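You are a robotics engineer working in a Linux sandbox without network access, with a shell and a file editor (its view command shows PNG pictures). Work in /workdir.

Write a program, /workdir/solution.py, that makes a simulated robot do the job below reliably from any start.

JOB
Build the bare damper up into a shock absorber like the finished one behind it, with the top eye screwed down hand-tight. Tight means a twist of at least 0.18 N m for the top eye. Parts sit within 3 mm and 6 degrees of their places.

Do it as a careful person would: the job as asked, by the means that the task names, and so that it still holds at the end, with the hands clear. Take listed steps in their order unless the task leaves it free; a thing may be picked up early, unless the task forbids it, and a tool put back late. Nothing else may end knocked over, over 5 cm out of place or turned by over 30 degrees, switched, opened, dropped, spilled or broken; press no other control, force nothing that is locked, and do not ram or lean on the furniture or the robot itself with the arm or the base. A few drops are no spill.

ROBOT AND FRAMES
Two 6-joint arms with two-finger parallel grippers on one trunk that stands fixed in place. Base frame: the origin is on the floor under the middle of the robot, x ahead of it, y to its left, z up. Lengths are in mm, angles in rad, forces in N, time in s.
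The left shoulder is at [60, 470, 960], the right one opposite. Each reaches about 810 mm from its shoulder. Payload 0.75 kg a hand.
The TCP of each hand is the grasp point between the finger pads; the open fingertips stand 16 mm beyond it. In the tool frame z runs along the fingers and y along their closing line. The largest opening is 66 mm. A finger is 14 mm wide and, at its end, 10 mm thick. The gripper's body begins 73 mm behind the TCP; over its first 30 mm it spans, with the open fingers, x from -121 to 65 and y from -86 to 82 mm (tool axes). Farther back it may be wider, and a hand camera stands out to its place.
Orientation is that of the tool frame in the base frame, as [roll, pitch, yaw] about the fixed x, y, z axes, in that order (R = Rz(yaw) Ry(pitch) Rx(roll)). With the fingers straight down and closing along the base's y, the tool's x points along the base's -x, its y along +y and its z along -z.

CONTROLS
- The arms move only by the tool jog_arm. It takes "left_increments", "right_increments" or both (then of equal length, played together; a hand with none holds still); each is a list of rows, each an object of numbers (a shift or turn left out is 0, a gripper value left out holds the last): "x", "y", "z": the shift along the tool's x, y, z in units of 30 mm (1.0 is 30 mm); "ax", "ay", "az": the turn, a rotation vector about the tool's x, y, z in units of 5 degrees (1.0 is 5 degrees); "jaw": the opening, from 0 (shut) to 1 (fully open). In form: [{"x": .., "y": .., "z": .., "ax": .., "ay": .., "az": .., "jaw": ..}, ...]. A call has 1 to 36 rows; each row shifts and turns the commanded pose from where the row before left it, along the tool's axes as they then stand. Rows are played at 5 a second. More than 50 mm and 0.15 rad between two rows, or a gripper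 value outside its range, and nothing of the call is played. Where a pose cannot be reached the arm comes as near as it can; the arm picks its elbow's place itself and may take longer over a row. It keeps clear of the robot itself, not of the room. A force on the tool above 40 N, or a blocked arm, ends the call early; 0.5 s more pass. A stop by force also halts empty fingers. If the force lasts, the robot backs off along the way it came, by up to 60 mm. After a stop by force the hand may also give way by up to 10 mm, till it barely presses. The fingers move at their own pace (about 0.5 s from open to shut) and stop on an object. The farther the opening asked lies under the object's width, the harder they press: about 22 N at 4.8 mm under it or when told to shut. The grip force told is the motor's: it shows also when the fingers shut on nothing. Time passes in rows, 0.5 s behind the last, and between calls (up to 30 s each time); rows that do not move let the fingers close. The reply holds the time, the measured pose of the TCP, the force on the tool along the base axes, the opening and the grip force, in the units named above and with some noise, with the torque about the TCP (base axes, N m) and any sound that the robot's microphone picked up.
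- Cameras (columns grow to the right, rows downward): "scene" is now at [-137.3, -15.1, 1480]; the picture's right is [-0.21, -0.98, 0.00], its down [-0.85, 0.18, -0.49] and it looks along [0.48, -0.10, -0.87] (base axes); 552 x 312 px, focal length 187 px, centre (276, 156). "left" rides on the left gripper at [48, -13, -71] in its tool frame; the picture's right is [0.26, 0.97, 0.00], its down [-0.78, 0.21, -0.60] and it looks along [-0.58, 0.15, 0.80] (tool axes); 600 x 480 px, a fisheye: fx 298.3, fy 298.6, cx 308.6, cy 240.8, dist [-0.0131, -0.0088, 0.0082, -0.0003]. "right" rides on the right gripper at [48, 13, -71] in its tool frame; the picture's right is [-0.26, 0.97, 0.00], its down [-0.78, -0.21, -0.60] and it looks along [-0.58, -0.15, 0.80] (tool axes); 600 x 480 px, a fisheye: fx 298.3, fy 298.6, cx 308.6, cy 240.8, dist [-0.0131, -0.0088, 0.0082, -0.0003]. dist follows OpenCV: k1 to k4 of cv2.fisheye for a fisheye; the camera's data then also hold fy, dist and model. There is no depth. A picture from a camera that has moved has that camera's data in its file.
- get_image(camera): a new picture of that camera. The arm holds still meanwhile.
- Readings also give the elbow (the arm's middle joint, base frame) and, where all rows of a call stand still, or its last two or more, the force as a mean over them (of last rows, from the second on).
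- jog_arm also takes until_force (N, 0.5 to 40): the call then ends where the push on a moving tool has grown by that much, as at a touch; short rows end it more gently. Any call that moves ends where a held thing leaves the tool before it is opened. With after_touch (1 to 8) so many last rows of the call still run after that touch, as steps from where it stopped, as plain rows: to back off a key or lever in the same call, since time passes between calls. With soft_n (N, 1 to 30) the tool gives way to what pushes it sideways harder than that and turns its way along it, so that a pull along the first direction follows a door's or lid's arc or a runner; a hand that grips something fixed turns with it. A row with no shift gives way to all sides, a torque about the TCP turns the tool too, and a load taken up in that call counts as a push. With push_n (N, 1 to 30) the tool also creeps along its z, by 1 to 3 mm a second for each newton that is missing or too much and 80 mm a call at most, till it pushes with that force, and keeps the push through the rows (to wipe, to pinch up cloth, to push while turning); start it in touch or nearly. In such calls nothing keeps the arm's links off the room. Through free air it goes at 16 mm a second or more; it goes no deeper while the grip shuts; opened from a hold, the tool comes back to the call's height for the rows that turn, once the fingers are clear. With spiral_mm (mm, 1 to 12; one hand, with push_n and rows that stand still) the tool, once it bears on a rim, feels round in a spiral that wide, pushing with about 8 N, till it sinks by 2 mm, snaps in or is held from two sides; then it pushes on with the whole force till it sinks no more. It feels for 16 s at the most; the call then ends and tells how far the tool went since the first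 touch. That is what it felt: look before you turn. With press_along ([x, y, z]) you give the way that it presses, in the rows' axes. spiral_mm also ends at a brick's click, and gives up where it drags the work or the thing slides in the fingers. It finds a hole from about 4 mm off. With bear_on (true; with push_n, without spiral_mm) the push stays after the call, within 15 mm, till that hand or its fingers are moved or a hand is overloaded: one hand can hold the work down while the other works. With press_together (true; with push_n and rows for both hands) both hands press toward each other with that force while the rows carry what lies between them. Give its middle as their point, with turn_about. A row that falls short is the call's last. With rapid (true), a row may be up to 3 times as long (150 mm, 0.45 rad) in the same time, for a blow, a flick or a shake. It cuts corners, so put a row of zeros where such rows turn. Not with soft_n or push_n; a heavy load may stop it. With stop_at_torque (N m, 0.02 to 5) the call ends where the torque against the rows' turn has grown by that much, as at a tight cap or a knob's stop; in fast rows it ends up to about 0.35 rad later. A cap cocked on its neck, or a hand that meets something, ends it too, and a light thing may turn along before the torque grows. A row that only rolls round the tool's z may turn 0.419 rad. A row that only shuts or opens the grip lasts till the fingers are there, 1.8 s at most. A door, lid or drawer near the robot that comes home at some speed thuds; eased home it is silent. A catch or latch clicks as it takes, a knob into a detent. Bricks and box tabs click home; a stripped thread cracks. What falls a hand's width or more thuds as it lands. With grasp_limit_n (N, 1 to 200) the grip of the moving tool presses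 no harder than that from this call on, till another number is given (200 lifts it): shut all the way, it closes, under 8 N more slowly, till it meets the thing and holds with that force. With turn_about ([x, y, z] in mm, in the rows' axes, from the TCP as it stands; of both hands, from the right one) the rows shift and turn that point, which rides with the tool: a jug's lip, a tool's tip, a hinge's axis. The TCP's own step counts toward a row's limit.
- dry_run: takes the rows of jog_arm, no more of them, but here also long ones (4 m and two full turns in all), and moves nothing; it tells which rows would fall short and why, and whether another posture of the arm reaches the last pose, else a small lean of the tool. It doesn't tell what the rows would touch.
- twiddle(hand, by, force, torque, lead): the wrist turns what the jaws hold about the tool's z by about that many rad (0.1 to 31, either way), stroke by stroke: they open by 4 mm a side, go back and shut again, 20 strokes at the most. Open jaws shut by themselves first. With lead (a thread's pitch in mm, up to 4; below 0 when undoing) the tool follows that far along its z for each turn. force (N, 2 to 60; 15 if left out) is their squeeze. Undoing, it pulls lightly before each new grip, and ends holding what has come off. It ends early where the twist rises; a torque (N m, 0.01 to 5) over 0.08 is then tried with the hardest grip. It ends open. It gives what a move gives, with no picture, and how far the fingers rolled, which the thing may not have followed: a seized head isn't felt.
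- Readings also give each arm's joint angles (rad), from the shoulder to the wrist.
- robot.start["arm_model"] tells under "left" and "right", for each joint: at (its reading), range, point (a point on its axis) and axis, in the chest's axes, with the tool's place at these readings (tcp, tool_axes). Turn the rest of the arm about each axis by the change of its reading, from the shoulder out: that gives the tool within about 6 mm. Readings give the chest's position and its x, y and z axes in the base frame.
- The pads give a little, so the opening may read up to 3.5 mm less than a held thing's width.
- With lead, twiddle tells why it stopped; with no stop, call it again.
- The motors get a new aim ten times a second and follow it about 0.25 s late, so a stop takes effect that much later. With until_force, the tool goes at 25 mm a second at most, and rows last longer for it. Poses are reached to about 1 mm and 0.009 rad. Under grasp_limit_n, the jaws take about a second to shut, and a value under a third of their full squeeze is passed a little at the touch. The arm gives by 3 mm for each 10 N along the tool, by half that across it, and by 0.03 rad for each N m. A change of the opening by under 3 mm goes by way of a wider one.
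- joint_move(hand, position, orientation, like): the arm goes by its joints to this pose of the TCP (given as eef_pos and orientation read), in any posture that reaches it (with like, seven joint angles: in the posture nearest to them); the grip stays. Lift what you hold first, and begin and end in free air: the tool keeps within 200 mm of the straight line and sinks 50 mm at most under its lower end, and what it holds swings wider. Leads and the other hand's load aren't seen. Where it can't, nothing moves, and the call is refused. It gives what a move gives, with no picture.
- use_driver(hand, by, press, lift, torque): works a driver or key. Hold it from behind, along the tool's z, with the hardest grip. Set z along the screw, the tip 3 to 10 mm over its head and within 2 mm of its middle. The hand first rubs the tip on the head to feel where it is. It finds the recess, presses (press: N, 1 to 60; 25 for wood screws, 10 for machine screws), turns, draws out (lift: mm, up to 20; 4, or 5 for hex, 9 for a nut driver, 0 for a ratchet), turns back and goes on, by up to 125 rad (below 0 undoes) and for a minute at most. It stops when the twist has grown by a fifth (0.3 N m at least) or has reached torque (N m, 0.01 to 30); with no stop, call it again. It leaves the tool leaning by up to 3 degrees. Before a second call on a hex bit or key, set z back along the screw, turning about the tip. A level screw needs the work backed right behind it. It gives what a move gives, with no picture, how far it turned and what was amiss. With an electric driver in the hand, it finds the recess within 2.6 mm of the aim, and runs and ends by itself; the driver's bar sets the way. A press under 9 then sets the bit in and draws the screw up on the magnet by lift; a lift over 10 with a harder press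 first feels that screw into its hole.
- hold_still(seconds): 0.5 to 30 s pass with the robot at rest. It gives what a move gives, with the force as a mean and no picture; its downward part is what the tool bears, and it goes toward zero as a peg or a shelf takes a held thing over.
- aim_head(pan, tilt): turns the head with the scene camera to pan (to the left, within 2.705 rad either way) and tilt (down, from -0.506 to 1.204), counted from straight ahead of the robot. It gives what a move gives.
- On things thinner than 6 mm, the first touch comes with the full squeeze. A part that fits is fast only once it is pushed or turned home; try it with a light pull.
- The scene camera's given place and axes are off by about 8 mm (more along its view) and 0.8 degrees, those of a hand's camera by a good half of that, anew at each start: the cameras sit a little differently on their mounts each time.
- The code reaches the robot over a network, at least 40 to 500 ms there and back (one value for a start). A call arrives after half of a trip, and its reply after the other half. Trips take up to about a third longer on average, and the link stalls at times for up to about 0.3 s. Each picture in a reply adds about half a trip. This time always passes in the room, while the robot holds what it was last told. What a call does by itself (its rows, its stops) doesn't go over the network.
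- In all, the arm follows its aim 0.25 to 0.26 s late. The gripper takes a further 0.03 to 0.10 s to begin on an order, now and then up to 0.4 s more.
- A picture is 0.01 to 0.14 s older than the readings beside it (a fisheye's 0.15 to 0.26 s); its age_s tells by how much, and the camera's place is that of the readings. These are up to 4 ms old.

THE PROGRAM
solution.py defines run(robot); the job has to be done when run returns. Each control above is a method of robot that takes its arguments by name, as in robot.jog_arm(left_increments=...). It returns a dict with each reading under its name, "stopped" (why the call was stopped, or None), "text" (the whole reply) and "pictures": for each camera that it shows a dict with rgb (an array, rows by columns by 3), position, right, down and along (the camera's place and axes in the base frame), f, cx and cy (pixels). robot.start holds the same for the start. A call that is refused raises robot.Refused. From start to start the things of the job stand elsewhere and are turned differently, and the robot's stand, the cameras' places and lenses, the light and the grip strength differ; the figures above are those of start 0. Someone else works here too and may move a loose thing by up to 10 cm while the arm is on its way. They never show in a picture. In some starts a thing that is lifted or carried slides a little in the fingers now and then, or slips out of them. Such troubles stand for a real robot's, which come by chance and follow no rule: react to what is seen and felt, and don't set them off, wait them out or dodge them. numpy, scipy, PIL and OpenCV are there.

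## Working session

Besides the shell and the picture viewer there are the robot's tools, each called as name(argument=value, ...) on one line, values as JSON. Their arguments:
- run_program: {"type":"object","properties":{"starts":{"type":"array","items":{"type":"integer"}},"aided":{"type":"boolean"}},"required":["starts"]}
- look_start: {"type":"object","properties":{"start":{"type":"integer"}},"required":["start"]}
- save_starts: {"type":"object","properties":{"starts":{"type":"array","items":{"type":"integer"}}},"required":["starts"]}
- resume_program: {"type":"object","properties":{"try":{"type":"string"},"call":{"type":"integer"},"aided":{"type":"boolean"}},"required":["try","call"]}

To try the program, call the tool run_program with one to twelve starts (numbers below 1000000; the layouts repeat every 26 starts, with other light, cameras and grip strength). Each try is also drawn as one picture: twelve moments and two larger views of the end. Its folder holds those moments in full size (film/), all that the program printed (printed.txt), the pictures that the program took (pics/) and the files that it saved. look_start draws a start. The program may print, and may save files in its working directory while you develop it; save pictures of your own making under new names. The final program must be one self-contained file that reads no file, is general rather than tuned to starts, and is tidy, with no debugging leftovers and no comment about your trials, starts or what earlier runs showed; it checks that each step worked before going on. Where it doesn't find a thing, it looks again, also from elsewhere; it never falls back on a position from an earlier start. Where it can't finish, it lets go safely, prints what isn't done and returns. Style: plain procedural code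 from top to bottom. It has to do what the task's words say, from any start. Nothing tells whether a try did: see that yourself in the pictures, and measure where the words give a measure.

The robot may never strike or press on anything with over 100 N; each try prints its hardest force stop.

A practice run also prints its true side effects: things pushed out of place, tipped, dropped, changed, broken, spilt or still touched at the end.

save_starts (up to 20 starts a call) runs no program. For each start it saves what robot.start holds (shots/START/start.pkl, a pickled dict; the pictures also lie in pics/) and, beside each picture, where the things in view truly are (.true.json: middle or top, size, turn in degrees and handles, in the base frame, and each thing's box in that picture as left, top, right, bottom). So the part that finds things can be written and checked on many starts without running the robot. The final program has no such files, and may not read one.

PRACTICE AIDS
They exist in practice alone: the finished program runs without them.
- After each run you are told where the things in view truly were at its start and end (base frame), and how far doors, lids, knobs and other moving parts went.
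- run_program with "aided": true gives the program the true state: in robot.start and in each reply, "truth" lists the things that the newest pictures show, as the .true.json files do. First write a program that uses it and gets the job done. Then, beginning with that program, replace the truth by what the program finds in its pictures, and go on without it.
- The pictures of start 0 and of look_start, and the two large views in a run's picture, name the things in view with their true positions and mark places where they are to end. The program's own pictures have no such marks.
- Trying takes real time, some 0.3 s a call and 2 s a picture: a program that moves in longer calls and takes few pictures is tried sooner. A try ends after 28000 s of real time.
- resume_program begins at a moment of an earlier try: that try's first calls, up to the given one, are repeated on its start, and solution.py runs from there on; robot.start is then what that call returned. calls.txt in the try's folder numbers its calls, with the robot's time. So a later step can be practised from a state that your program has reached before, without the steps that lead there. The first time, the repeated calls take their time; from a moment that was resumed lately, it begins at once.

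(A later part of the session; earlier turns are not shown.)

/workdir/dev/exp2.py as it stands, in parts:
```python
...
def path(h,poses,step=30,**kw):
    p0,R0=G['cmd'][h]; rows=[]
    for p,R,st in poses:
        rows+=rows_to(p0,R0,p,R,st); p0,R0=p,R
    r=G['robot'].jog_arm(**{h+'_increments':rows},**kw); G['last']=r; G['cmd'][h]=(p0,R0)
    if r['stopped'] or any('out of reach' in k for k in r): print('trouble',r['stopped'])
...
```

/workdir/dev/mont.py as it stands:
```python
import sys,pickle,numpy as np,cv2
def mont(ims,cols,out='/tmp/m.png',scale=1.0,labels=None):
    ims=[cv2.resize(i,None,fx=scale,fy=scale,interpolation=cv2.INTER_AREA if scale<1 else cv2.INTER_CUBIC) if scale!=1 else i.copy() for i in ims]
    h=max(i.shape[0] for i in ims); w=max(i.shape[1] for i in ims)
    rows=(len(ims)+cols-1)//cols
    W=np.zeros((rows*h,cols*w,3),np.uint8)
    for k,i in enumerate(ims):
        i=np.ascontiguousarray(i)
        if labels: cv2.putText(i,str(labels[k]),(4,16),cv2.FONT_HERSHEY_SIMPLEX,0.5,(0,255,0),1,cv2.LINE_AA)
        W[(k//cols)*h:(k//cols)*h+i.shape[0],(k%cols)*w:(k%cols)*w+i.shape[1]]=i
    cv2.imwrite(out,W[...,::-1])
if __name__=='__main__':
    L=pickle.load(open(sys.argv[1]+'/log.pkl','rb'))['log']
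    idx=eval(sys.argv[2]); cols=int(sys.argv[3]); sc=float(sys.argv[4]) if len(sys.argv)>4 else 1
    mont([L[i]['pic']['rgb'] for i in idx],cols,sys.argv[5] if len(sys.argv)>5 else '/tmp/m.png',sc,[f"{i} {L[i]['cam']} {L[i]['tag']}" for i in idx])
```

```bash
cd /workdir; cat dev/base.py dev/cam.py dev/edge.py dev/coarse.py
```

```text
import numpy as np, pickle, time, cv2
from scipy.spatial.transform import Rotation as Rot
G={}
LOG=[]
CAMP={'left':np.array([48,-13,-71.]),'right':np.array([48,13,-71.])}
def rv(w): return Rot.from_rotvec(w).as_matrix()
def lg(R): return Rot.from_matrix(R).as_rotvec()
def meas(h,r=None):
    r=r or G['last']
    return np.array(r[h+'_eef_pos'],float), Rot.from_euler('xyz',r[h+'_orientation']).as_matrix()
def init(robot):
    G['robot']=robot; G['last']=robot.start
    G['cmd']={h:meas(h) for h in ('left','right')}
def aim(tilt,az):
    t,a=np.radians(tilt),np.radians(az)
    z=np.array([np.sin(t)*np.cos(a),np.sin(t)*np.sin(a),-np.cos(t)])
    x=np.array([-np.cos(t)*np.cos(a),-np.cos(t)*np.sin(a),-np.sin(t)])
    return np.column_stack([x,np.cross(z,x),z])
def rows_to(p0,R0,p1,R1,step=30.,turn=0.12):
    w=lg(R0.T@R1); n=int(max(1,np.ceil(np.linalg.norm(p1-p0)/step),np.ceil(np.linalg.norm(w)/turn)))
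    rows=[]
    for k in range(n):
        d=(R0@rv(w*k/n)).T@(p1-p0)/n/30; a=np.degrees(w/n)/5
        rows.append(dict(x=d[0],y=d[1],z=d[2],ax=a[0],ay=a[1],az=a[2]))
    return [{k:float(v) for k,v in r.items()} for r in rows]
def move(h,p,R=None,jaw=None,step=30.,turn=0.12,**kw):
    p0,R0=G['cmd'][h]; p=np.array(p,float); R=R0 if R is None else R
    rows=rows_to(p0,R0,p,R,step,turn)
    if jaw is not None: rows[0]['jaw']=float(jaw)
    for i in range(0,len(rows),36):
        r=G['robot'].jog_arm(**{h+'_increments':rows[i:i+36]},**kw)
        G['last']=r
        if r['stopped']:
            print('stopped',r['stopped']); G['cmd'][h]=meas(h); return r
    G['cmd'][h]=(p,R)
    ex=[k for k in r if 'short' in k]
    if ex: print([(k,r[k]) for k in ex])
    return r
def snap(c,tag=''):
    r=G['robot'].get_image(camera=c)
    pic=r['pictures'][c]
    LOG.append(dict(tag=tag,cam=c,pic=pic,truth=r.get('truth'),read={k:v for k,v in G['last'].items() if k!='pictures'},cmd=dict(G['cmd'])))
    return pic
def dump():
    pickle.dump(dict(log=LOG,model=G['robot'].start.get('arm_model'),start={k:v for k,v in G['robot'].start.items()}),open('log.pkl','wb'))
def lookpose(h,target,dist,tilt,az,v=(-0.15,0,1)):
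    R=aim(tilt,az); v=np.array(v,float); v/=np.linalg.norm(v)
    c=np.array(target,float)-dist*(R@v)
    return c-R@CAMP[h],R
import numpy as np, cv2
def Rcam(p): return np.column_stack([p['right'],p['down'],p['along']])
def rays(p,uv):
    uv=np.atleast_2d(np.array(uv,float))
    x=(uv[:,0]-p['cx'])/p['f']; y=(uv[:,1]-p['cy'])/p.get('fy',p['f'])
    if 'dist' not in p:
        d=np.column_stack([x,y,np.ones_like(x)]); return d/np.linalg.norm(d,axis=1)[:,None]
    td=np.hypot(x,y)+1e-12; t=td.copy(); k=p['dist']
    for _ in range(8): t=td/(1+k[0]*t**2+k[1]*t**4+k[2]*t**6+k[3]*t**8)
    s=np.sin(t)/td
    return np.column_stack([x*s,y*s,np.cos(t)])
def proj(p,X):
    X=np.asarray(X,float)
    if 'dist' not in p:
        return np.stack([p['cx']+p['f']*X[...,0]/X[...,2],p['cy']+p['f']*X[...,1]/X[...,2]],-1)
    r=np.hypot(X[...,0],X[...,1])+1e-12; t=np.arctan2(r,X[...,2]); k=p['dist']; t2=t*t
    s=t*(1+t2*(k[0]+t2*(k[1]+t2*(k[2]+t2*k[3]))))/r
    return np.stack([p['cx']+p['f']*X[...,0]*s,p['cy']+p['fy']*X[...,1]*s],-1)
def onplane(p,uv,z):
    d=rays(p,uv)@Rcam(p).T; c=np.array(p['position'])
    return c+d*((z-c[2])/d[:,2])[:,None]
import numpy as np, cv2
from cam import *
from base import rv,lg
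Z=np.array([0,0,1.])
def cyl(r,z0,z1,x=0.,y=0.,rims=(1,1),side=True): return dict(kind='cyl',m=np.array([x,y,(z0+z1)/2]),A=np.eye(3),r=r,h=(z1-z0)/2,rims=rims,side=side)
def box(hx,hy,z0,z1,x=0.,y=0.,edges=True): return dict(kind='box',m=np.array([x,y,(z0+z1)/2]),A=np.eye(3),h=np.array([hx,hy,(z1-z0)/2]),edges=edges)
def ring(r,z): return dict(kind='ring',m=np.array([0,0,z]),A=np.eye(3),r=r)
def seg(a,b): return dict(kind='line',m=np.zeros(3),A=np.eye(3),a=a,b=b)
def hidden(shape,P,eye):
    hid=np.zeros(len(P),bool)
    for s in shape:
        if s['kind'] in ('ring','line'): continue
        o=(P-s['m'])@s['A']; d=(eye-P)@s['A']; d=np.where(np.abs(d)<1e-9,1e-9,d)
        if s['kind']=='box':
            h=s['h']-0.2; a,b=(-h-o)/d,(h-o)/d
            lo,hi=np.minimum(a,b).max(1),np.maximum(a,b).min(1)
        else:
            h=s['h']-0.1; a,b=(-h-o[:,2])/d[:,2],(h-o[:,2])/d[:,2]
            q=(d[:,:2]**2).sum(1); t=-(o[:,:2]*d[:,:2]).sum(1)/q
            w=t*t-((o[:,:2]**2).sum(1)-(s['r']-0.15)**2)/q; rt=np.sqrt(np.maximum(w,0))
            lo=np.maximum(np.minimum(a,b),t-rt); hi=np.where(w>0,np.minimum(np.maximum(a,b),t+rt),-1)
        hid|=(np.maximum(lo,0)<np.minimum(hi,1))
    return hid
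def contour(shape,eye,gap=2.5,counts=None):
    P,T,I=[],[],[]; k=[0]
    def num(length):
        n=max(3,int(round(length/gap)))
        if counts is not None:
            if len(counts)<=k[0]: counts.append(n)
            n=counts[k[0]]; k[0]+=1
        return (np.arange(n)+.5)/n
    def add(s,p,t): P.append(s['m']+p@s['A'].T); T.append(np.broadcast_to(t,p.shape)@s['A'].T)
    def circle(s,z):
        a=2*np.pi*num(2*np.pi*s['r']); c,n=np.cos(a),np.sin(a)
        add(s,np.column_stack([s['r']*c,s['r']*n,z+0*a]),np.column_stack([-n,c,0*a]))
    def line(s,a,b):
        a,b=np.array(a,float),np.array(b,float); l=np.linalg.norm(b-a); add(s,a+num(l)[:,None]*(b-a),(b-a)/l)
    for s in shape:
        if s['kind']=='ring': circle(s,0.)
        elif s['kind']=='line': line(s,s['a'],s['b'])
        elif s['kind']=='cyl':
            for on,z in zip(s['rims'],(-s['h'],s['h'])):
                if on: circle(s,z)
            e=(eye-s['m'])@s['A']; d=np.hypot(e[0],e[1])
            if s['side'] and d>s['r']*1.05:
                for sg in (-1,1):
                    a=np.arctan2(e[1],e[0])+sg*np.arccos(s['r']/d); x,y=s['r']*np.cos(a),s['r']*np.sin(a)
                    line(s,(x,y,-s['h']),(x,y,s['h']))
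        elif s['edges']:
            hx,hy,hz=s['h']; c=[(-hx,-hy),(hx,-hy),(hx,hy),(-hx,hy)]
            for i in range(4):
                for z in (-hz,hz): line(s,(*c[i],z),(*c[i-1],z))
    return np.vstack(P),np.vstack(T)
def prep(pic):
    if 'soft' not in pic: pic['soft']=cv2.GaussianBlur(np.sqrt(pic['rgb'].astype(np.float32)+8)*16,(0,0),0.6)
    return pic['soft']
def sample(img,uv):
    uv=uv.astype(np.float32); sh=uv.shape[:-1]; uv=uv.reshape(sh[0],-1,2)
    return cv2.remap(img,uv[...,0],uv[...,1],cv2.INTER_LINEAR,borderMode=cv2.BORDER_REPLICATE).reshape(sh+img.shape[2:])
def edges_across(pic,uv,n,reach):
    s=np.arange(-reach-1.5,reach+1.51,0.5); t=np.column_stack([n[:,1],-n[:,0]])
    pts=uv[:,None,None]+s[None,:,None,None]*n[:,None,None]+np.array([-1.,0,1])[None,None,:,None]*t[:,None,None]
    v=sample(prep(pic),pts).mean(2); g=np.linalg.norm(v[:,2:]-v[:,:-2],axis=2)
    a,b,c=g[:,:-2],g[:,1:-1],g[:,2:]; peak=(b>=a)&(b>c)
    at=s[2:-2]+0.25*(a-c)/np.minimum(a-2*b+c,-1e-6)
    return np.where(peak,at,0),np.where(peak,b*b/(b*b+64),0),b
def usable(pic,uv):
    h,w=pic['rgb'].shape[:2]
    ok=(uv[:,0]>3)&(uv[:,0]<w-4)&(uv[:,1]>3)&(uv[:,1]<h-4)
    if 'free' in pic: ok&=sample(pic['free'],uv[:,None])[:,0]>250
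    return ok
def match(at,st,d,sig):
    w=st**2*np.exp(-0.5*((at-d[:,None])/sig)**2); tot=w.sum(1)
    return (w*at).sum(1)/(tot+1e-9),tot/(tot+0.15)
def fit(pic,shape,pose,prior,sigs=(6,4,2.5,1.5,1,0.8),gap=2.5):
    """pose(x)->(R,t) object in camera frame; prior: std of x"""
    prior=np.array(prior,float); x=np.zeros(len(prior))
    for sig in sigs:
        R,t=pose(x); eye=-R.T@t
        P,T=contour(shape,eye,gap); v=~hidden(shape,P,eye); P,T=P[v],T[v]
        uv=proj(pic,P@R.T+t); tg=proj(pic,(P+.1*T)@R.T+t)-uv; l=np.linalg.norm(tg,axis=1)
        v=usable(pic,uv)&(l>0.3*np.median(l)); P,uv,tg=P[v],uv[v],tg[v]/l[v,None]
        if len(P)<8: return x,0.,np.diag(prior**-2),P
        n=np.column_stack([-tg[:,1],tg[:,0]])
        at,st,_=edges_across(pic,uv,n,np.ceil(2.5*sig))
        J=[]
        for k in range(len(x)):
            e=x.copy(); e[k]+=prior[k]*1e-3; R2,t2=pose(e); J.append(((proj(pic,P@R2.T+t2)-uv)*n).sum(1)/(prior[k]*1e-3))
        J=np.array(J).T; dx=np.zeros(len(x))
        for it in range(6):
            y,w=match(at,st,J@dx,sig); w=w/max(sig,1.5)**2
            H=J.T@(J*w[:,None])+np.diag(prior**-2)
            dx=np.linalg.solve(H,J.T@(w*y)-x/prior**2)
        x=x+dx
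    y,w=match(at,st,J@dx,sig)
    return x,w.mean(),H,P
def draw(img,pic,shape,R,t,s=1,col=(0,255,0),off=(0,0)):
    eye=-R.T@t; P,T=contour(shape,eye); P=P[~hidden(shape,P,eye)]
    for u in proj(pic,P@R.T+t): cv2.circle(img,(int((u[0]-off[0]+.5)*s*16-8),int((u[1]-off[1]+.5)*s*16-8)),12,col,-1,cv2.LINE_AA,4)
def shift(shape,p,R=np.eye(3)): return [dict(s,m=p+R@s['m'],A=R@s['A']) for s in shape]
DIM=dict(hx=35,hy=42,pz=6.5,fr=22,f0=41,f1=44,br=15,b1=113,tr=12,b2=116,rr=5,H=192,wx=23,wy=30,wr=7,wz=9,
  cr=25.5,c0=6,ch=5.6,sr=13,sh=5.6,kr=25.5,k1=8,ko=18,ki=16)
def damper(d=DIM):
    s=[box(d['hx'],d['hy'],0,d['pz']),box(16,12,7,33,edges=False),cyl(d['fr'],d['f0'],d['f1']),cyl(d['br'],d['f1'],d['b1']),cyl(d['tr'],d['b1'],d['b2'],rims=(0,0),side=False),cyl(d['rr'],d['b2'],d['H'])]
    return s+[cyl(d['wr'],d['pz'],d['wz'],a*d['wx'],b*d['wy'],rims=(0,1),side=False) for a in(-1,1) for b in (-1,1)]
def cap(d=DIM): return [cyl(d['cr'],d['c0'],18),ring(d['ch'],18)]
def stop(d=DIM): return [cyl(d['sr'],0,22),ring(d['sh'],22)]
def collar(d=DIM): return [cyl(d['kr'],0,d['k1']),cyl(d['ko'],d['k1'],18),ring(d['ki'],18)]
import pickle,glob
from edge import *
from mont import mont
TABLE=730.
def grid(centre,span,step):
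    s=np.arange(-span,span+step/2,step); return np.stack(np.meshgrid(centre[0]+s,centre[1]+s,indexing='ij'),-1)
def flat(pic,img,R,c,xy,z):
    X=(np.dstack([xy,np.full(xy.shape[:2],z)])-c)@R; uv=proj(pic,X); uv[X[...,2]<=0]=-9
    uv=uv.astype(np.float32); return cv2.remap(img,uv[...,0],uv[...,1],cv2.INTER_LINEAR)
def cues(pic,R,c):
    l=np.log(cv2.GaussianBlur(pic['rgb'].astype(np.float32),(0,0),0.6)+10)
    a,b,v=l[...,0]-l[...,1],l[...,1]-l[...,2],l.mean(2)
    free=pic.get('free',np.full(a.shape,255,np.uint8))>0
    wood=free&(a+b>0.3)&(np.abs(a-b+0.1)<0.17)&(v>4.2)
    a0,b0,v0=(np.median(q[wood]) for q in (a,b,v))
    wood=(free&(np.abs(a-a0)<.1)&(np.abs(b-b0)<.12)&(v>v0-.7)).astype(np.float32)
    sm=lambda q:cv2.resize(cv2.GaussianBlur(cv2.resize(q,None,fx=.25,fy=.25,interpolation=cv2.INTER_AREA),(0,0),6),a.shape[::-1])
    wt=sm(wood)+.02; a,b,v=(q-(sm(q*wood)+.02*q0)/wt for q,q0 in ((a,a0),(b,b0),(v,v0)))
    ramp=lambda q,lo,hi:np.clip((q-lo)/(hi-lo),0,1)
    red=ramp(a-b,.15,.4)*ramp(a,-.02,.1); yellow=ramp(b-a,.2,.45)*ramp(v,-.9,-.6)
    dark=ramp(-v,.35,.8)*(1-ramp(a,.1,.35)); grey=ramp(-a-b,.12,.32)
    plain=(1-ramp(np.hypot(a,b),.07,.2))*(1-ramp(np.abs(v),.2,.5))
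    pic['cue']={k:(q*free).astype(np.float32) for k,q in dict(red=red,yellow=yellow,dark=dark,grey=grey,wood=plain,seen=np.ones_like(a)).items()}
def circle(r,z,n=24):
    a=np.arange(n)*2*np.pi/n; return np.column_stack([r*np.cos(a),r*np.sin(a),np.full(n,z)])
def search(pic,R,c,probes,centre,span,step=3.):
    xy=grid(centre,span+75,step); m=int(round(75/step)); n=len(xy); tot=0; cache={}
    for name,w,P in probes:
        s=k=0
        for z in np.unique(P[:,2]):
            for q in (name,'seen'):
                if (q,z) not in cache: cache[q,z]=flat(pic,pic['cue'][q],R,c,xy,TABLE+z)
            for i,j in np.round(P[P[:,2]==z,:2]/step).astype(int):
                s=s+cache[name,z][m+i:n-m+i,m+j:n-m+j]; k=k+cache['seen',z][m+i:n-m+i,m+j:n-m+j]
        tot=tot+w*s/np.maximum(k,.6*len(P))
    return tot,xy[m:n-m,m:n-m]
def peaks(score,xy,n,apart=30):
    s=score.copy(); out=[]
    for _ in range(n):
        i=np.unravel_index(s.argmax(),s.shape); out.append((xy[i],float(s[i]))); s[np.linalg.norm(xy-xy[i],axis=2)<apart]=-9
    return out
def damper_probes(eye):
    sh=damper(); vis=lambda P:P[~hidden(sh,P,eye)]
    body=np.vstack([circle(8,z,6) for z in (55,75,95,110)]); top=np.vstack([circle(18,z,8) for z in (120,150)])
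    return [('red',1,vis(np.vstack([circle(27,7.),circle(32,7.)]))),('red',-1,circle(66,0.)),('dark',.7,body),('red',-.5,body),('red',-.5,top)]
if __name__=='__main__':
    ims=[]
    for f in sorted(glob.glob('../runs/006_*/log.pkl'))+[f'../shots/{i}/start.pkl' for i in range(13,26)]:
        d=pickle.load(open(f,'rb')); pic=d['log'][0]['pic'] if 'log' in d else d['pictures']['scene']
        R,c=Rcam(pic),pic['position']; cues(pic,R,c)
        sc,xy=search(pic,R,c,damper_probes(c-[420,0,730]),(450,0),420,5.)
        print(f[8:19],[(p.astype(int).tolist(),round(s,2)) for p,s in peaks(sc,xy,3,50)])
        if len(ims)<12:
            g=grid((430,0),300,2.)[::-1,::-1]; q=pic['cue']
            ims+=[flat(pic,pic['rgb'],R,c,g,735),flat(pic,(np.dstack([q['red']+q['yellow'],q['yellow']+.4*q['wood'],q['dark']]).clip(0,1)*255).astype(np.uint8),R,c,g,735)]
    mont(ims,4)
```

```bash
cd /workdir; cat dev/hand.py dev/kin.py dev/mk.sh dev/mont.py
```

```text
import pickle,glob,json
from edge import *
from coarse import *
from base import meas
from mont import mont
np.set_printoptions(precision=2,suppress=True,linewidth=170)
def nominal(c):
    s=1 if c=='right' else -1
    al=np.array([-0.5768,-0.1528*s,0.8025]); al/=np.linalg.norm(al); r=np.cross(al,[0,0,-1.]); r/=np.linalg.norm(r)
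    if r[1]<0: r=-r
    return np.column_stack([r,np.cross(al,r),al]),np.array([48,13*s,-71.])
FA,FB,FC,FD=np.array([[9.08,.39,15.53],[-.66,-.03,14.15],[-24.46,6.64,-51.25],[18.7,24.51,-35.48]])
def finger_lines(w):
    return [seg(*[(a+u*(b-a)+[0,w/2,0])*[1,sg,1] for u in us]) for sg in(-1,1) for a,b,us in((FA,FB,(.15,.85)),(FB,FC,(.03,.9)),(FA,FD,(.05,.75)))]
def fit_mount(pic,c,w):
    R0,c0=nominal(c); best=None
    for s in [(0,0,0),(4,0,-4),(-4,0,4),(0,5,0),(0,-5,0),(4,0,4),(-4,0,-4)]:
        def pose(x): R=rv(x[3:])@R0; return R.T,-R.T@(c0+s+x[:3])
        x,sc,H,P=fit(pic,finger_lines(w),pose,[6,6,6,.006,.006,.006],(10,6,4,2.5,1.5,1,.8),1.5)
        if best is None or sc>best[0]: best=(sc,rv(x[3:])@R0,c0+s+x[:3])
    return best
def free_mask(pic,Rm,cm,w):
    m=np.zeros(pic['rgb'].shape[:2],np.uint8)
    hulls=[[FA,FB,FC,FD,(-24,24,-51),(22,5,-40)],[(23,3,-38),(29,3,-48),(29,26,-48),(22,26,-36),(-25,5,-55),(-25,26,-55),(27,3,-68),(27,28,-68),(-22,5,-74),(-22,28,-74)]]
    for sg in(-1,1):
        for h in hulls:
            V=(np.array(h,float)+[0,w/2,0])*[1,sg,1]; u=np.linspace(0,1,7)[:,None,None,None]
            P=(V[None,:,None]*u+V[None,None]*(1-u)).reshape(-1,3)
            cv2.fillConvexPoly(m,cv2.convexHull(proj(pic,(P-cm)@Rm).astype(np.int32)),255)
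    yy,xx=np.mgrid[:m.shape[0],:m.shape[1]]; m[np.hypot(xx-pic['cx'],yy-pic['cy'])>305]=255
    return 255-cv2.dilate(m,np.ones((7,7)))
def turned(R,c,a,b):
    u,v=(a-c)/np.linalg.norm(a-c),(b-c)/np.linalg.norm(b-c); return rv(np.cross(u,v))@R
if __name__=='__main__':
    out={}
    for st,D in ((1,(380,-50)),(5,(330,50)),(8,(330,-50)),(20,(330,-100))):
        d=pickle.load(open(f'../runs/007_start{st}/log.pkl','rb')); L=d['log']; D=np.r_[D,730.]
        T={t['name'].split()[-1]:np.r_[t['centre'][:2],730.] for t in json.load(open(f'../shots/{st}/pics/000_scene.true.json'))['things']}
        shape=shift(damper(),D)+shift(cap(),T['cap'])+shift(stop(),T['stop'])+shift(collar(),T['collar']); ims=[]
        for h in('right','left'):
            E=[e for e in L if e['cam']==h]; sc,Rm,cm=fit_mount(E[0]['pic'],h,66); print(st,h,sc,cm); rows=[]
            for e in E:
                pic=e['pic']; pic['free']=free_mask(pic,Rm,cm,66); p,Rt=meas(h,e['read']); R,c=Rt@Rm,p+Rt@cm
                cues(pic,R,c); s,xy=search(pic,R,c,damper_probes(c-D),D,60,3.); pk,ps=peaks(s,xy,1)[0]
                best=None
                for dz in(0,8,-8):
                  for rz in(0,.05,-.05):
                    c1=c+[0,0,dz]; R1=turned(R,c,np.r_[pk,730],D); k=D+[0,0,40]
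                    def pose(x):
                        Q=rv(x[3:]+[0,0,rz]); R=Q@R1; return R.T,-R.T@(k+Q@(c+[0,0,dz]-k)+x[:3])
                    x,sc,H,P=fit(pic,shape,pose,[10]*3+[.05]*3,(8,6,4,3,2,1.5,1,.8))
                    if best is None or sc>best[0]: best=(sc,pose(x),np.sqrt(np.diag(np.linalg.inv(H))))
                sc,(Ro,to),sd=best; Rc,cc=Ro.T,-Ro.T@to; Rtt=Rc@Rm.T; pt=cc-Rtt@cm
                rows.append(dict(q=e['read'][h+'_joint angles'],p=p,R=Rt,pt=pt,Rt=Rtt,sc=sc,sd=sd,tag=e['tag'],cmd=e['cmd'][h],F=e['read'][h+'_contact_force'],Rc=Rc,cc=cc))
                if st==1 or sc<0.6: print(e['tag'].ljust(26),round(ps,2),round(sc,2),pt-p,np.degrees(lg(Rtt@Rt.T)))
                if len(ims)<12 and st==1:
                    im=(pic['rgb']*(0.5+0.5*(pic['free']>0))[...,None]).astype(np.uint8); draw(im,pic,shape,Ro,to); ims.append(im)
            out[st,h]=dict(rows=rows,Rm=Rm,cm=cm,model=d['model'][h])
        if st==1: mont(ims[::2],3)
    pickle.dump(out,open('poses.pkl','wb'))
import pickle,numpy as np
from base import rv,lg
from scipy.optimize import least_squares
np.set_printoptions(precision=2,suppress=True,linewidth=170)
def chain(h,q,geo=(60,470,960,300,60,300,200)):
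    """joint points, axes (right-arm signs, mirrored for the left), tcp, tool axes"""
    sx,sy,sz,a,b,f,t=geo; s=1 if h=='right' else -1
    q=[q[0]*s,q[1],q[3],q[4]*s,q[5],q[6]*s]
    X,Y,Z=np.eye(3); p=np.array([sx,-s*sy,sz],float); R=np.eye(3); P=[];A=[]
    for ang,ax,off in zip(q,(Z,Y,Y,Z,Y,Z),((0,0,0),(b,0,a),(0,0,f),(0,0,0),(0,0,0),(0,0,t))):
        P.append(p); A.append(R@ax); R=R@rv(ang*ax); p=p+R@np.array(off,float)
    return np.array(P),np.array(A),p,R
if __name__=='__main__':
    out=pickle.load(open('poses.pkl','rb'))
    for key,d in out.items():
        h=key[1]; rows=d['rows']
        def res(g): return np.concatenate([np.r_[chain(h,r['q'],g)[2]-r['p']] for r in rows])
        s=least_squares(res,[60,470,960,300,60,300,200]); 
        print(key,s.x,s.fun.std(),np.degrees(np.array([lg(chain(h,r['q'])[3].T@r['R']) for r in rows])).std(0),np.degrees(lg(chain(h,rows[0]['q'])[3].T@rows[0]['R'])))
#!/bin/bash
# concatenates dev modules into solution.py (strips local imports and __main__ blocks)
cd /workdir/dev
for f in "$@"; do sed -e '/^if __name__/,$d' -e '/^from \(edge\|cam\|base\|mont\|coarse\|lib\) import/d' $f; done > ../solution.py
import sys,pickle,numpy as np,cv2
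def mont(ims,cols,out='/tmp/m.png',scale=1.0,labels=None):
    ims=[cv2.resize(i,None,fx=scale,fy=scale,interpolation=cv2.INTER_AREA if scale<1 else cv2.INTER_CUBIC) if scale!=1 else i.copy() for i in ims]
    h=max(i.shape[0] for i in ims); w=max(i.shape[1] for i in ims)
    rows=(len(ims)+cols-1)//cols
    W=np.zeros((rows*h,cols*w,3),np.uint8)
    for k,i in enumerate(ims):
        i=np.ascontiguousarray(i)
        if labels: cv2.putText(i,str(labels[k]),(4,16),cv2.FONT_HERSHEY_SIMPLEX,0.5,(0,255,0),1,cv2.LINE_AA)
        W[(k//cols)*h:(k//cols)*h+i.shape[0],(k%cols)*w:(k%cols)*w+i.shape[1]]=i
    cv2.imwrite(out,W[...,::-1])
if __name__=='__main__':
    L=pickle.load(open(sys.argv[1]+'/log.pkl','rb'))['log']
    idx=eval(sys.argv[2]); cols=int(sys.argv[3]); sc=float(sys.argv[4]) if len(sys.argv)>4 else 1
    mont([L[i]['pic']['rgb'] for i in idx],cols,sys.argv[5] if len(sys.argv)>5 else '/tmp/m.png',sc,[f"{i} {L[i]['cam']} {L[i]['tag']}" for i in idx])
```

```bash
cd /workdir; cat dev/kin4.py; cat dev/kin2.py | head -50; python3 - <<'E'
import json,glob
for s in range(26):
    t=json.load(open(f'shots/{s}/pics/000_scene.true.json'))['things']
    print(s,[(x['name'].split()[-1],[round(v) for v in x['centre'][:2]]) for x in t])
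print(json.load(open(f'shots/1/pics/000_scene.true.json')))
E
```

```text
from kin import *
out=pickle.load(open('poses.pkl','rb'))
for key in [(1,'left'),(5,'right'),(20,'left')]:
    d=out[key]; h=key[1]; print(key); qp=None
    for r in d['rows'][:15]:
        P,A,p,R=chain(h,r['q']); J=np.vstack([np.cross(A,p-P).T,A.T]); e=np.r_[r['cmd'][0]-p,lg(r['cmd'][1]@R.T)]
        s=1 if h=='right' else -1
        q=np.array(r['q'])[[0,1,3,4,5,6]]*[s,1,1,s,1,s]
        print(np.round(1000*np.linalg.solve(J,e)).astype(int),'moved',np.round(1000*(q-qp)).astype(int) if qp is not None else '',r['cmd'][0]-p,r['F']); qp=q
from kin import *
out=pickle.load(open('poses.pkl','rb'))
def torques(P,A,p,R):
    ms=[(0.8,(P[1]+P[2])/2,1),(0.7,(P[2]+P[4])/2,2),(0.9,P[4]+70*R[:,2]-15*R[:,0],5)]
    return np.array([sum(np.cross(c-P[j],[0,0,-9.81*m])@A[j] for m,c,k in ms if j<=k)/1000 for j in range(6)])
def design(h,r,feats):
    P,A,p,R=chain(h,r['q']); J=np.vstack([np.cross(A,p-P).T,A.T]); tq=torques(P,A,p,R); cols=[]; pri=[]; nm=[]
    def add(c,s,n): cols.append(c); pri.append(s); nm.append(n)
    for j in range(6): add(J[:,j],.05,f'o{j}')
    if 'g' in feats:
        for j in (1,2,3,4): add(J[:,j]*tq[j],.02 if j<3 else .1,f'g{j}')
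    if 'b' in feats:
        for j in (3,4): add(J[:,j]*np.tanh(tq[j]/.05),.02,f'b{j}')
    if 't' in feats:
        for k in range(3): add(np.r_[R[:,k],0,0,0],1.,f't{k}')
        for k in range(2): add(np.r_[0,0,0,R[:,k]],.005,f'r{k}')
    if 'B' in feats:
        for k in range(3): add(np.eye(6)[k],3.,f'B{k}')
        for k in range(2): add(np.r_[np.cross(np.eye(3)[k],p-P[0]),np.eye(3)[k]],.01,f'R{k}')
    if 's' in feats:
        q=np.array(r['q'])[[0,1,3,4,5,6]]
        for j in range(6): add(J[:,j]*(q[j]-[.9,.3,1.5,0,1.2,0][j]),.01,f's{j}')
    return np.array(cols).T,np.array(pri),nm,p,R
W=np.array([1,1,1,200,200,200])
for feats,src in (('','fk'),('','rd'),('t','fk'),('tg','fk'),('tB','fk'),('tb','fk'),('ts','fk'),('tgbB','fk'),('tgbBs','fk')):
    tot=[]
    for key,d in out.items():
        h=key[1]; rows=[r for r in d['rows'] if r['sc']>.65]; M=[];y=[]
        for r in rows:
            D,pri,nm,p,R=design(h,r,feats)
            if src=='rd': p,R=r['p'],r['R']
            M.append(D*W[:,None]); y.append(np.r_[r['pt']-p,lg(r['Rt']@R.T)]*W)
        M=np.vstack(M); y=np.concatenate(y); x=np.linalg.solve(M.T@M+np.diag(pri**-2),M.T@y); e=(y-M@x).reshape(-1,6)/W; e[:,3:]=np.degrees(e[:,3:]); tot.append(e)
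        if feats=='tg': print(key,np.array([np.degrees(v) if n[0] in 'orgbR' else v for n,v in zip(nm,x)]))
        if feats=='tg' and key==(1,'left'):
            for r,ee in zip(rows,e): print(r['tag'].ljust(26),ee,np.array(r['q'])[[0,1,3,4,5,6]])
    print(feats,src,np.vstack(tot).std(0))
0 [('collar', [508, -10]), ('stop', [397, -9]), ('spring', [327, 158]), ('cap', [264, 64]), ('eye', [473, 217])]
1 [('collar', [306, 112]), ('stop', [525, -44]), ('spring', [531, 98]), ('cap', [402, -145]), ('eye', [309, -126])]
2 [('collar', [258, 138]), ('stop', [433, 4]), ('spring', [304, 241]), ('cap', [369, -73]), ('eye', [351, 165]), ('shaft', [370, -315]), ('bearing', [285, -315])]
3 [('collar', [477, -39]), ('stop', [478, -204]), ('spring', [433, -123]), ('cap', [249, -245]), ('eye', [345, 47])]
4 [('collar', [329, -221]), ('stop', [443, -299]), ('spring', [401, -220]), ('cap', [491, -160]), ('eye', [299, 32]), ('shaft', [420, -465]), ('bearing', [335, -465]), ('shaft', [420, -529]), ('block', [375, -497]), ('bearing', [335, -529])]
5 [('collar', [374, 224]), ('stop', [454, 75]), ('spring', [422, -107]), ('cap', [290, -42]), ('eye', [490, 189]), ('shaft', [370, -315]), ('bearing', [285, -315])]
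6 [('collar', [383, 45]), ('stop', [567, -71]), ('spring', [469, 48]), ('cap', [412, -204]), ('eye', [347, -31]), ('shaft', [470, -415]), ('bearing', [385, -415]), ('shaft', [470, -479]), ('block', [425, -447]), ('bearing', [385, -479])]
7 [('collar', [415, -23]), ('stop', [509, -17]), ('spring', [331, -225]), ('cap', [328, -334]), ('eye', [414, 50]), ('shaft', [370, -465])]
8 [('collar', [421, -83]), ('stop', [360, 71]), ('spring', [435, 95]), ('cap', [287, -174]), ('eye', [353, 135]), ('shaft', [370, -415]), ('bearing', [285, -415])]
9 [('collar', [379, -39]), ('stop', [315, -272]), ('spring', [462, -178]), ('cap', [402, -275]), ('eye', [573, -146]), ('shaft', [420, -515]), ('bearing', [335, -515]), ('shaft', [420, -579]), ('block', [375, -547]), ('bearing', [335, -579])]
10 [('collar', [596, 116]), ('stop', [494, -172]), ('spring', [472, 72]), ('cap', [316, 64]), ('eye', [332, -72]), ('shaft', [420, -365]), ('bearing', [335, -365]), ('shaft', [420, -429]), ('block', [375, -397]), ('bearing', [335, -429])]
11 [('collar', [553, 200]), ('stop', [468, 138]), ('spring', [388, -92]), ('cap', [469, 13]), ('eye', [335, -4]), ('shaft', [420, -265]), ('bearing', [335, -265]), ('block', [375, -297]), ('shaft', [420, -329]), ('bearing', [335, -329])]
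12 [('collar', [558, -139]), ('stop', [431, -298]), ('spring', [560, 40]), ('cap', [355, -379]), ('eye', [341, -166]), ('shaft', [470, -515]), ('bearing', [385, -515]), ('shaft', [470, -579]), ('block', [425, -547])]
13 [('collar', [303, 128]), ('stop', [246, 62]), ('spring', [478, 170]), ('cap', [349, 203]), ('eye', [455, -71])]
14 [('collar', [493, -60]), ('stop', [556, 10]), ('spring', [476, 44]), ('cap', [322, 72]), ('eye', [283, -175]), ('shaft', [370, -415]), ('bearing', [285, -415])]
15 [('collar', [305, -294]), ('stop', [248, -83]), ('spring', [433, 26]), ('cap', [434, -248]), ('eye', [446, -106]), ('shaft', [370, -465])]
16 [('collar', [408, -259]), ('stop', [442, -92]), ('spring', [406, -31]), ('cap', [512, -190]), ('eye', [600, -97])]
17 [('collar', [255, -108]), ('stop', [298, 35]), ('spring', [415, -10]), ('cap', [348, -210]), ('eye', [451, -129]), ('shaft', [370, -465]), ('bearing', [285, -465]), ('shaft', [370, -529]), ('block', [325, -497]), ('gear', [495, -485]), ('bearing', [285, -529])]
18 [('collar', [352, -26]), ('stop', [287, -193]), ('spring', [456, 60]), ('cap', [252, -89]), ('eye', [329, 236]), ('shaft', [370, -315]), ('bearing', [285, -315]), ('shaft', [370, -379]), ('block', [325, -347]), ('bearing', [285, -379])]
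19 [('collar', [362, 194]), ('stop', [410, -3]), ('spring', [309, -8]), ('cap', [400, -144]), ('eye', [476, 89]), ('shaft', [420, -265]), ('bearing', [335, -265]), ('shaft', [420, -329]), ('block', [375, -297]), ('bearing', [335, -329])]
20 [('collar', [254, -1]), ('stop', [238, -95]), ('spring', [488, -141]), ('cap', [534, 53]), ('eye', [364, 32])]
21 [('collar', [353, 41]), ('stop', [364, -184]), ('spring', [505, 23]), ('cap', [359, -253]), ('eye', [441, 50]), ('shaft', [470, -465]), ('bearing', [385, -465]), ('block', [425, -497]), ('shaft', [470, -529]), ('bearing', [385, -529])]
22 [('collar', [279, -17]), ('stop', [469, -65]), ('spring', [402, -7]), ('cap', [316, -319]), ('eye', [498, 34]), ('shaft', [370, -515]), ('bearing', [285, -515]), ('shaft', [370, -579])]
23 [('collar', [299, -243]), ('stop', [371, -60]), ('spring', [316, 26]), ('cap', [395, -260]), ('eye', [463, -230]), ('shaft', [370, -515]), ('bearing', [285, -515]), ('shaft', [370, -579]), ('block', [325, -547]), ('gear', [495, -535]), ('bearing', [285, -579])]
24 [('collar', [481, -101]), ('stop', [293, -144]), ('spring', [306, -208]), ('cap', [371, -320]), ('eye', [358, 29]), ('shaft', [420, -465]), ('bearing', [335, -465])]
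25 [('collar', [349, -223]), ('stop', [471, -155]), ('spring', [563, -11]), ('cap', [481, -259]), ('eye', [391, 45]), ('shaft', [420, -465]), ('shaft', [420, -529]), ('bearing', [335, -465]), ('block', [375, -497]), ('bearing', [335, -529]), ('gear', [545, -485])]
{'time_s': 0.0, 'things': [{'name': 'spring collar', 'centre': [306.0, 112.0, 739.0], 'size': [51.0, 51.0, 18.0], 'yaw': 62.0, 'tilt': 0, 'foot_top_z': [730.0, 748.0], 'box': [182, 208, 199, 224]}, {'name': 'yellow bump stop', 'centre': [525.0, -44.0, 741.0], 'size': [26.0, 26.0, 22.0], 'yaw': 157.0, 'tilt': 0, 'foot_top_z': [730.0, 752.0], 'box': [216, 148, 223, 157]}, {'name': 'red shock spring', 'centre': [531.0, 98.0, 787.0], 'size': [49.0, 49.0, 115.0], 'yaw': 46.0, 'tilt': 0, 'foot_top_z': [730.0, 845.0], 'box': [167, 141, 190, 169]}, {'name': 'black spring cap', 'centre': [402.0, -145.0, 739.0], 'size': [51.0, 51.0, 18.0], 'yaw': -100.0, 'tilt': 0, 'foot_top_z': [730.0, 748.0], 'box': [248, 161, 262, 174]}, {'name': 'top eye', 'centre': [309.0, -126.0, 754.0], 'size': [31.0, 22.0, 48.0], 'yaw': -118.0, 'tilt': 0, 'foot_top_z': [730.0, 777.0], 'box': [253, 182, 263, 194]}]}
```

View /workdir/start0/pics/000_scene.png

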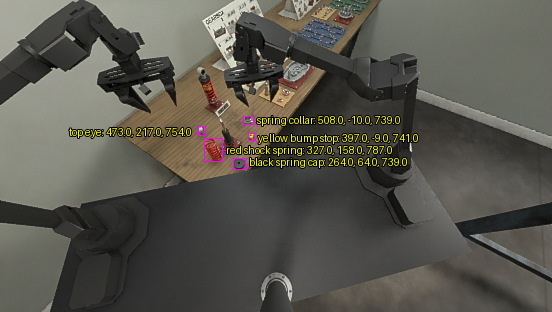

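```bash
cd /workdir; python3 - <<'E'
import pickle
L=pickle.load(open('runs/005_start1/log.pkl','rb'))['log']
print([(i,e['cam'],e['tag']) for i,e in enumerate(L)])
E
ls runs; ls runs/007_start1
```

```text
[(0, 'right', 'damper'), (1, 'right', 'damper'), (2, 'right', 'damper'), (3, 'right', 'damper'), (4, 'right', 'damper'), (5, 'right', 'damper'), (6, 'right', 'damper'), (7, 'right', 'part'), (8, 'right', 'part'), (9, 'right', 'part'), (10, 'right', 'fin'), (11, 'right', 'fin'), (12, 'left', 'part'), (13, 'left', 'part'), (14, 'left', 'part'), (15, 'left', 'grip'), (16, 'left', 'grip'), (17, 'left', 'grip'), (18, 'right', 'grip'), (19, 'right', 'grip')]
003_start1
004_start1
005_start1
006_start0
006_start10
006_start11
006_start12
006_start2
006_start3
006_start4
006_start5
006_start6
006_start7
006_start8
006_start9
007_start1
007_start20
007_start5
007_start8
008_start20
calls.txt
film
film.png
log.pkl
pics
printed.txt
solution.py
```

```bash
cd /workdir; python3 dev/mont.py runs/005_start1 "[0,3,7,8,9,10,11,12,13]" 3 0.9 /tmp/m.png; ls runs/008_start20; cat runs/008_start20/printed.txt | tail -20
```

```text
calls.txt
film
film.png
pics
printed.txt
solution.py
down [ 0.6  0.1 -2. ] [ 0.   0.5 -0.2] [ 1.  -0.4  3.3] eef-fk [-1.5 -0.4 -0.3]
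up [3.7 0.1 9.9] [ 0.  -1.  -0.2] [-1.   0.4 -4.1] eef-fk [-1.5  0.5  1. ]
up [ 2.5  0.1 11.7] [ 0.1 -1.1 -0.3] [ 0.2  1.1 -4.2] eef-fk [-1.5 -0.3 -0.5]
plain [-3.1  2.6  2.2] [-0.3 -0.5  0.2] [7.3 0.2 1.9] eef-fk [ 0.1 -0.3 -0.1]
wait [-3.1  2.2  3.1] [-0.4 -0.5  0.2] [ 7.7 -0.2  1.8] eef-fk [ 0.6 -1.3  0.3]
wait [-2.8  2.2  3.8] [-0.4 -0.6  0.2] [7.6 0.6 2.3] eef-fk [ 0.7 -1.1  0.9]
integ [-0.8  2.5  5.2] [ 0.2 -0.6  0.1] [13.6 -1.1  2.3] eef-fk [-1.2  0.5  1.4]
integ [ 0.4 -1.2 -0.2] [ 0.2 -0.1 -0.3] [10.6  0.2  0.3] eef-fk [-1.  -0.2 -0.7]
integ [ 0.4 -2.3  0.4] [-0.1 -0.1 -0.3] [13.8  0.5  3.1] eef-fk [-0.7  0.3 -0.2]
integ [ 0.5 -2.1  0.2] [-0.1  0.2 -0.2] [10.8 -0.2  1. ] eef-fk [-0.6  0.5 -0.6]
loop [-0.8 -1.5 -3.5] [-0.1  0.3 -0.1] [1.5 0.  3.2] eef-fk [ 0.2 -0.8 -0.1]
loop [0.8 1.6 3.9] [-0.1 -0.5 -0. ] [ 3.8 -0.5  2.5] eef-fk [0.4 0.7 0.1]
loop [-0.2 -1.4  0.7] [ 0.1 -0.2 -0.1] [6.8 0.5 2.8] eef-fk [-0.3 -0.1 -0.3]
loop [ 0.1 -1.2  1.4] [ 0.  -0.3 -0.1] [5.7 0.3 3.1] eef-fk [ 0.2 -1.   0.6]
down [-0.2 -0.1  0.4] [ 0.  -0.2 -0. ] [6.1 0.4 3.1] eef-fk [-0.2 -0.5 -1.2]
down [-0.1 -0.1  0.4] [ 0.  -0.2 -0. ] [5.9 0.2 2.4] eef-fk [-1.1 -0.2  0.5]
down [-0.9 -0.1 -5. ] [ 0.   0.4 -0.1] [2.4 0.8 2.3] eef-fk [-1.4  0.4 -0.4]
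down [ 0.  -0.1 -5.5] [ 0.   0.4 -0.1] [1.4 1.1 3.1] eef-fk [ 0.  -0.5  1.7]
up [ 1.8 -0.1  2.8] [ 0.1 -0.4 -0.2] [-6.1 -0.6 -3.3] eef-fk [ 0.4 -1.9  1.3]
up [ 1.7 -0.1  4.9] [ 0.1 -0.8 -0.2] [-5.1  0.4 -4. ] eef-fk [-0.1 -1.3 -0.6]
```

View /tmp/m.png

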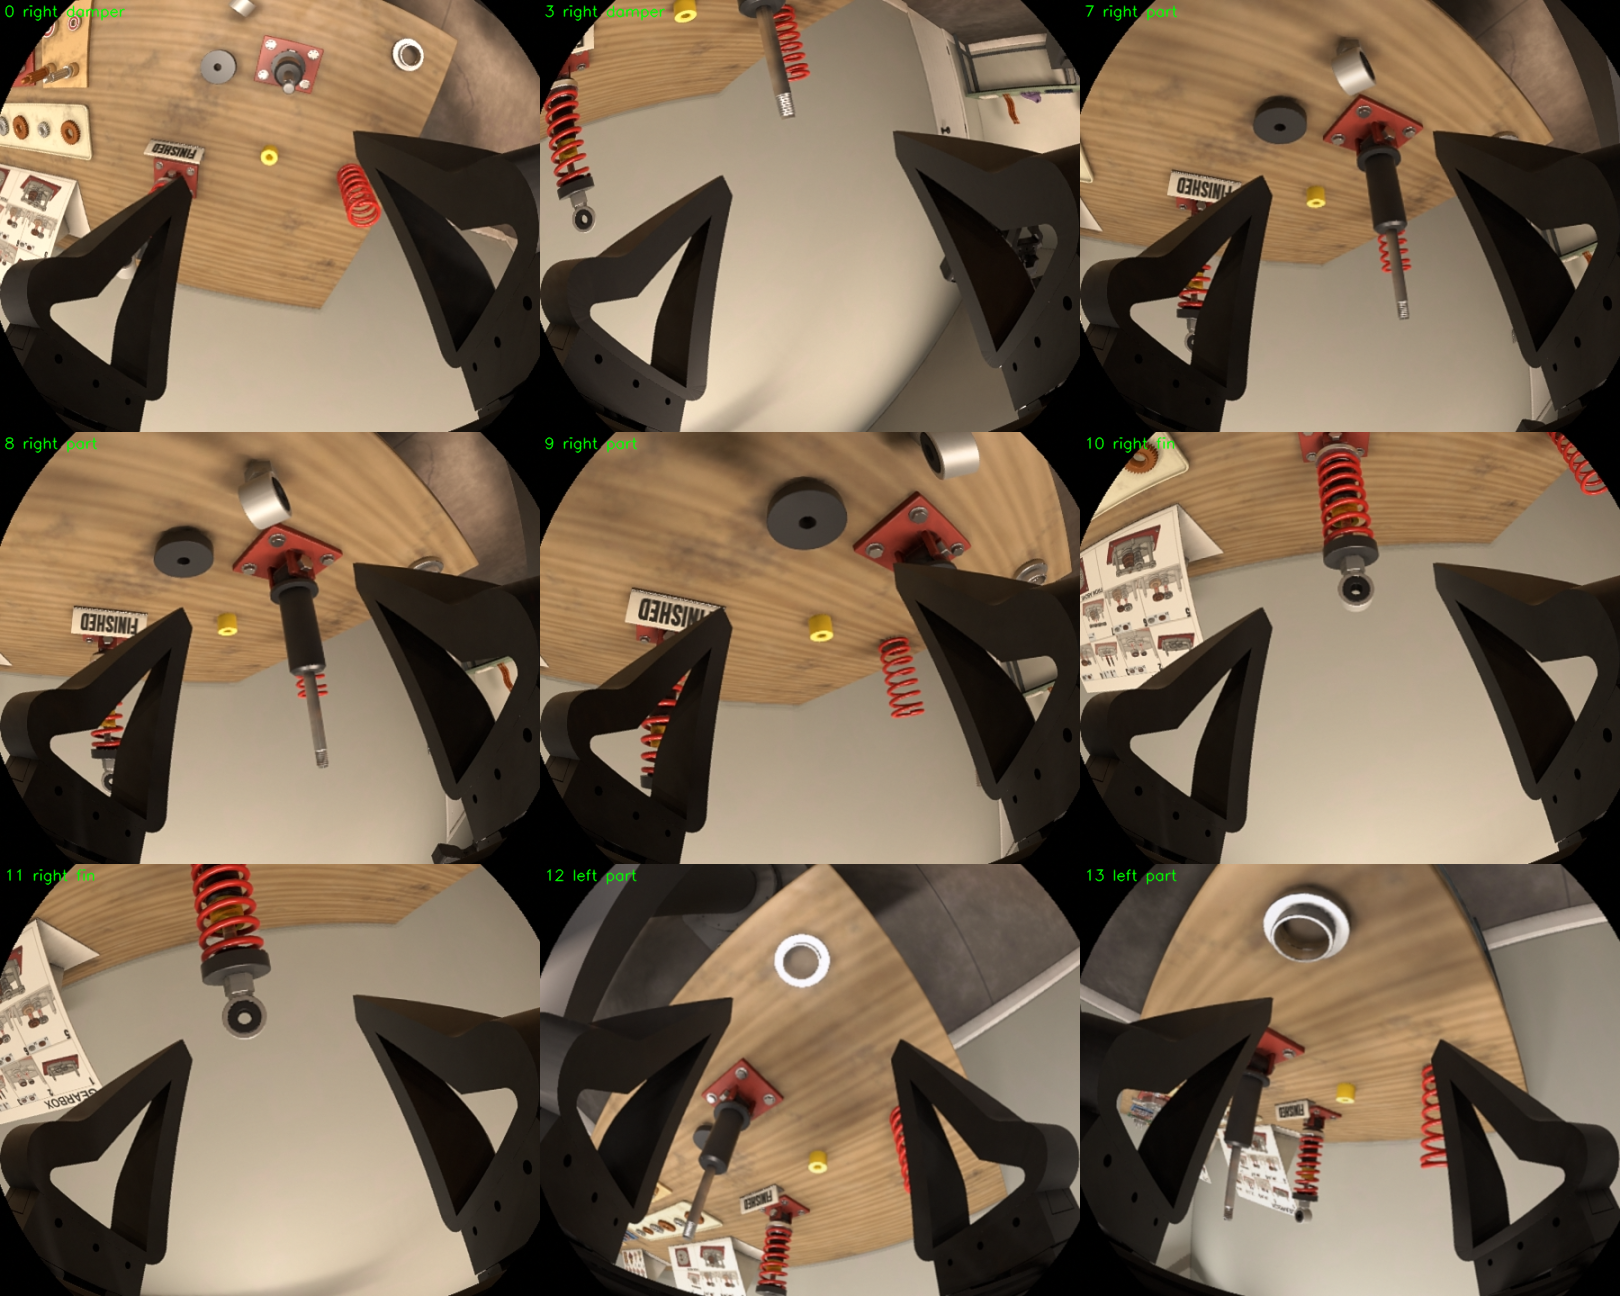

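```bash
cd /workdir; cat > /tmp/z.py <<'E'
import sys; sys.path.insert(0,'dev')
import pickle,numpy as np,cv2
from mont import mont
L=pickle.load(open('runs/005_start1/log.pkl','rb'))['log']
def crop(i,u,v,s=70): 
    im=cv2.copyMakeBorder(L[i]['pic']['rgb'],100,100,100,100,0); return cv2.resize(im[v-s+100:v+s+100,u-s+100:u+s+100][::-1,::-1],(480,480),interpolation=cv2.INTER_CUBIC)
mont([crop(7,303,75,45),crop(8,295,65,50),crop(9,402,272,55),crop(11,268,130,70),crop(11,255,60,70),crop(10,292,60,70)],3)
E
python3 /tmp/z.py; cd dev; python3 coarse.py 2>&1 | cut -c1-120; python3 /tmp/z.py 2>/dev/null; cd ..; python3 /tmp/z.py
```

```text
006_start0/ [([380, 95], 1.31), ([730, -310], 0.8), ([305, -115], 0.7)]
006_start10 [([375, 0], 1.53), ([735, -180], 0.99), ([560, 75], 0.68)]
006_start11 [([380, 100], 1.52), ([750, -55], 0.98), ([335, -415], 0.68)]
006_start12 [([410, -140], 1.55), ([775, -345], 0.8), ([195, -385], 0.7)]
006_start2/ [([335, 45], 1.46), ([695, -135], 0.95), ([380, 270], 0.74)]
006_start3/ [([330, -130], 1.44), ([685, -330], 0.86), ([65, -420], 0.7)]
006_start4/ [([395, -100], 1.53), ([770, -305], 0.89), ([175, 415], 0.67)]
006_start5/ [([335, 45], 1.44), ([695, -125], 0.83), ([100, 420], 0.61)]
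006_start6/ [([415, -40], 1.51), ([790, -235], 0.92), ([200, -410], 0.7)]
006_start7/ [([330, -100], 1.45), ([695, -295], 0.76), ([155, 405], 0.7)]
006_start8/ [([320, -50], 1.39), ([675, -230], 0.92), ([150, 420], 0.7)]
006_start9/ [([380, -150], 1.33), ([770, -370], 0.95), ([160, 420], 0.69)]
/13/start.p [([420, 55], 1.52), ([785, -345], 1.4), ([825, -315], 1.0)]
/14/start.p [([350, -60], 1.45), ([740, -275], 1.0), ([835, 105], 0.71)]
/15/start.p [([340, -100], 1.37), ([715, -305], 0.87), ([760, 65], 0.7)]
/16/start.p [([320, -185], 1.49), ([670, -400], 0.87), ([630, 185], 0.7)]
/17/start.p [([325, -95], 1.49), ([690, -290], 0.96), ([790, 95], 0.77)]
/18/start.p [([320, 55], 1.44), ([695, -115], 1.06), ([580, -85], 0.98)]
/19/start.p [([390, 110], 1.54), ([645, -70], 0.82), ([720, -40], 0.8)]
/20/start.p [([340, -105], 1.3), ([600, -155], 1.02), ([705, -315], 0.92)]
/21/start.p [([435, -100], 1.56), ([830, -300], 0.94), ([635, 60], 0.9)]
/22/start.p [([335, -155], 1.5), ([700, -355], 0.84), ([735, -395], 0.76)]
/23/start.p [([340, -155], 1.41), ([710, -365], 0.87), ([675, 150], 0.7)]
/24/start.p [([380, -75], 1.53), ([765, -275], 0.91), ([150, 420], 0.67)]
/25/start.p [([370, -100], 1.49), ([595, -10], 1.16), ([645, -15], 0.98)]
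```

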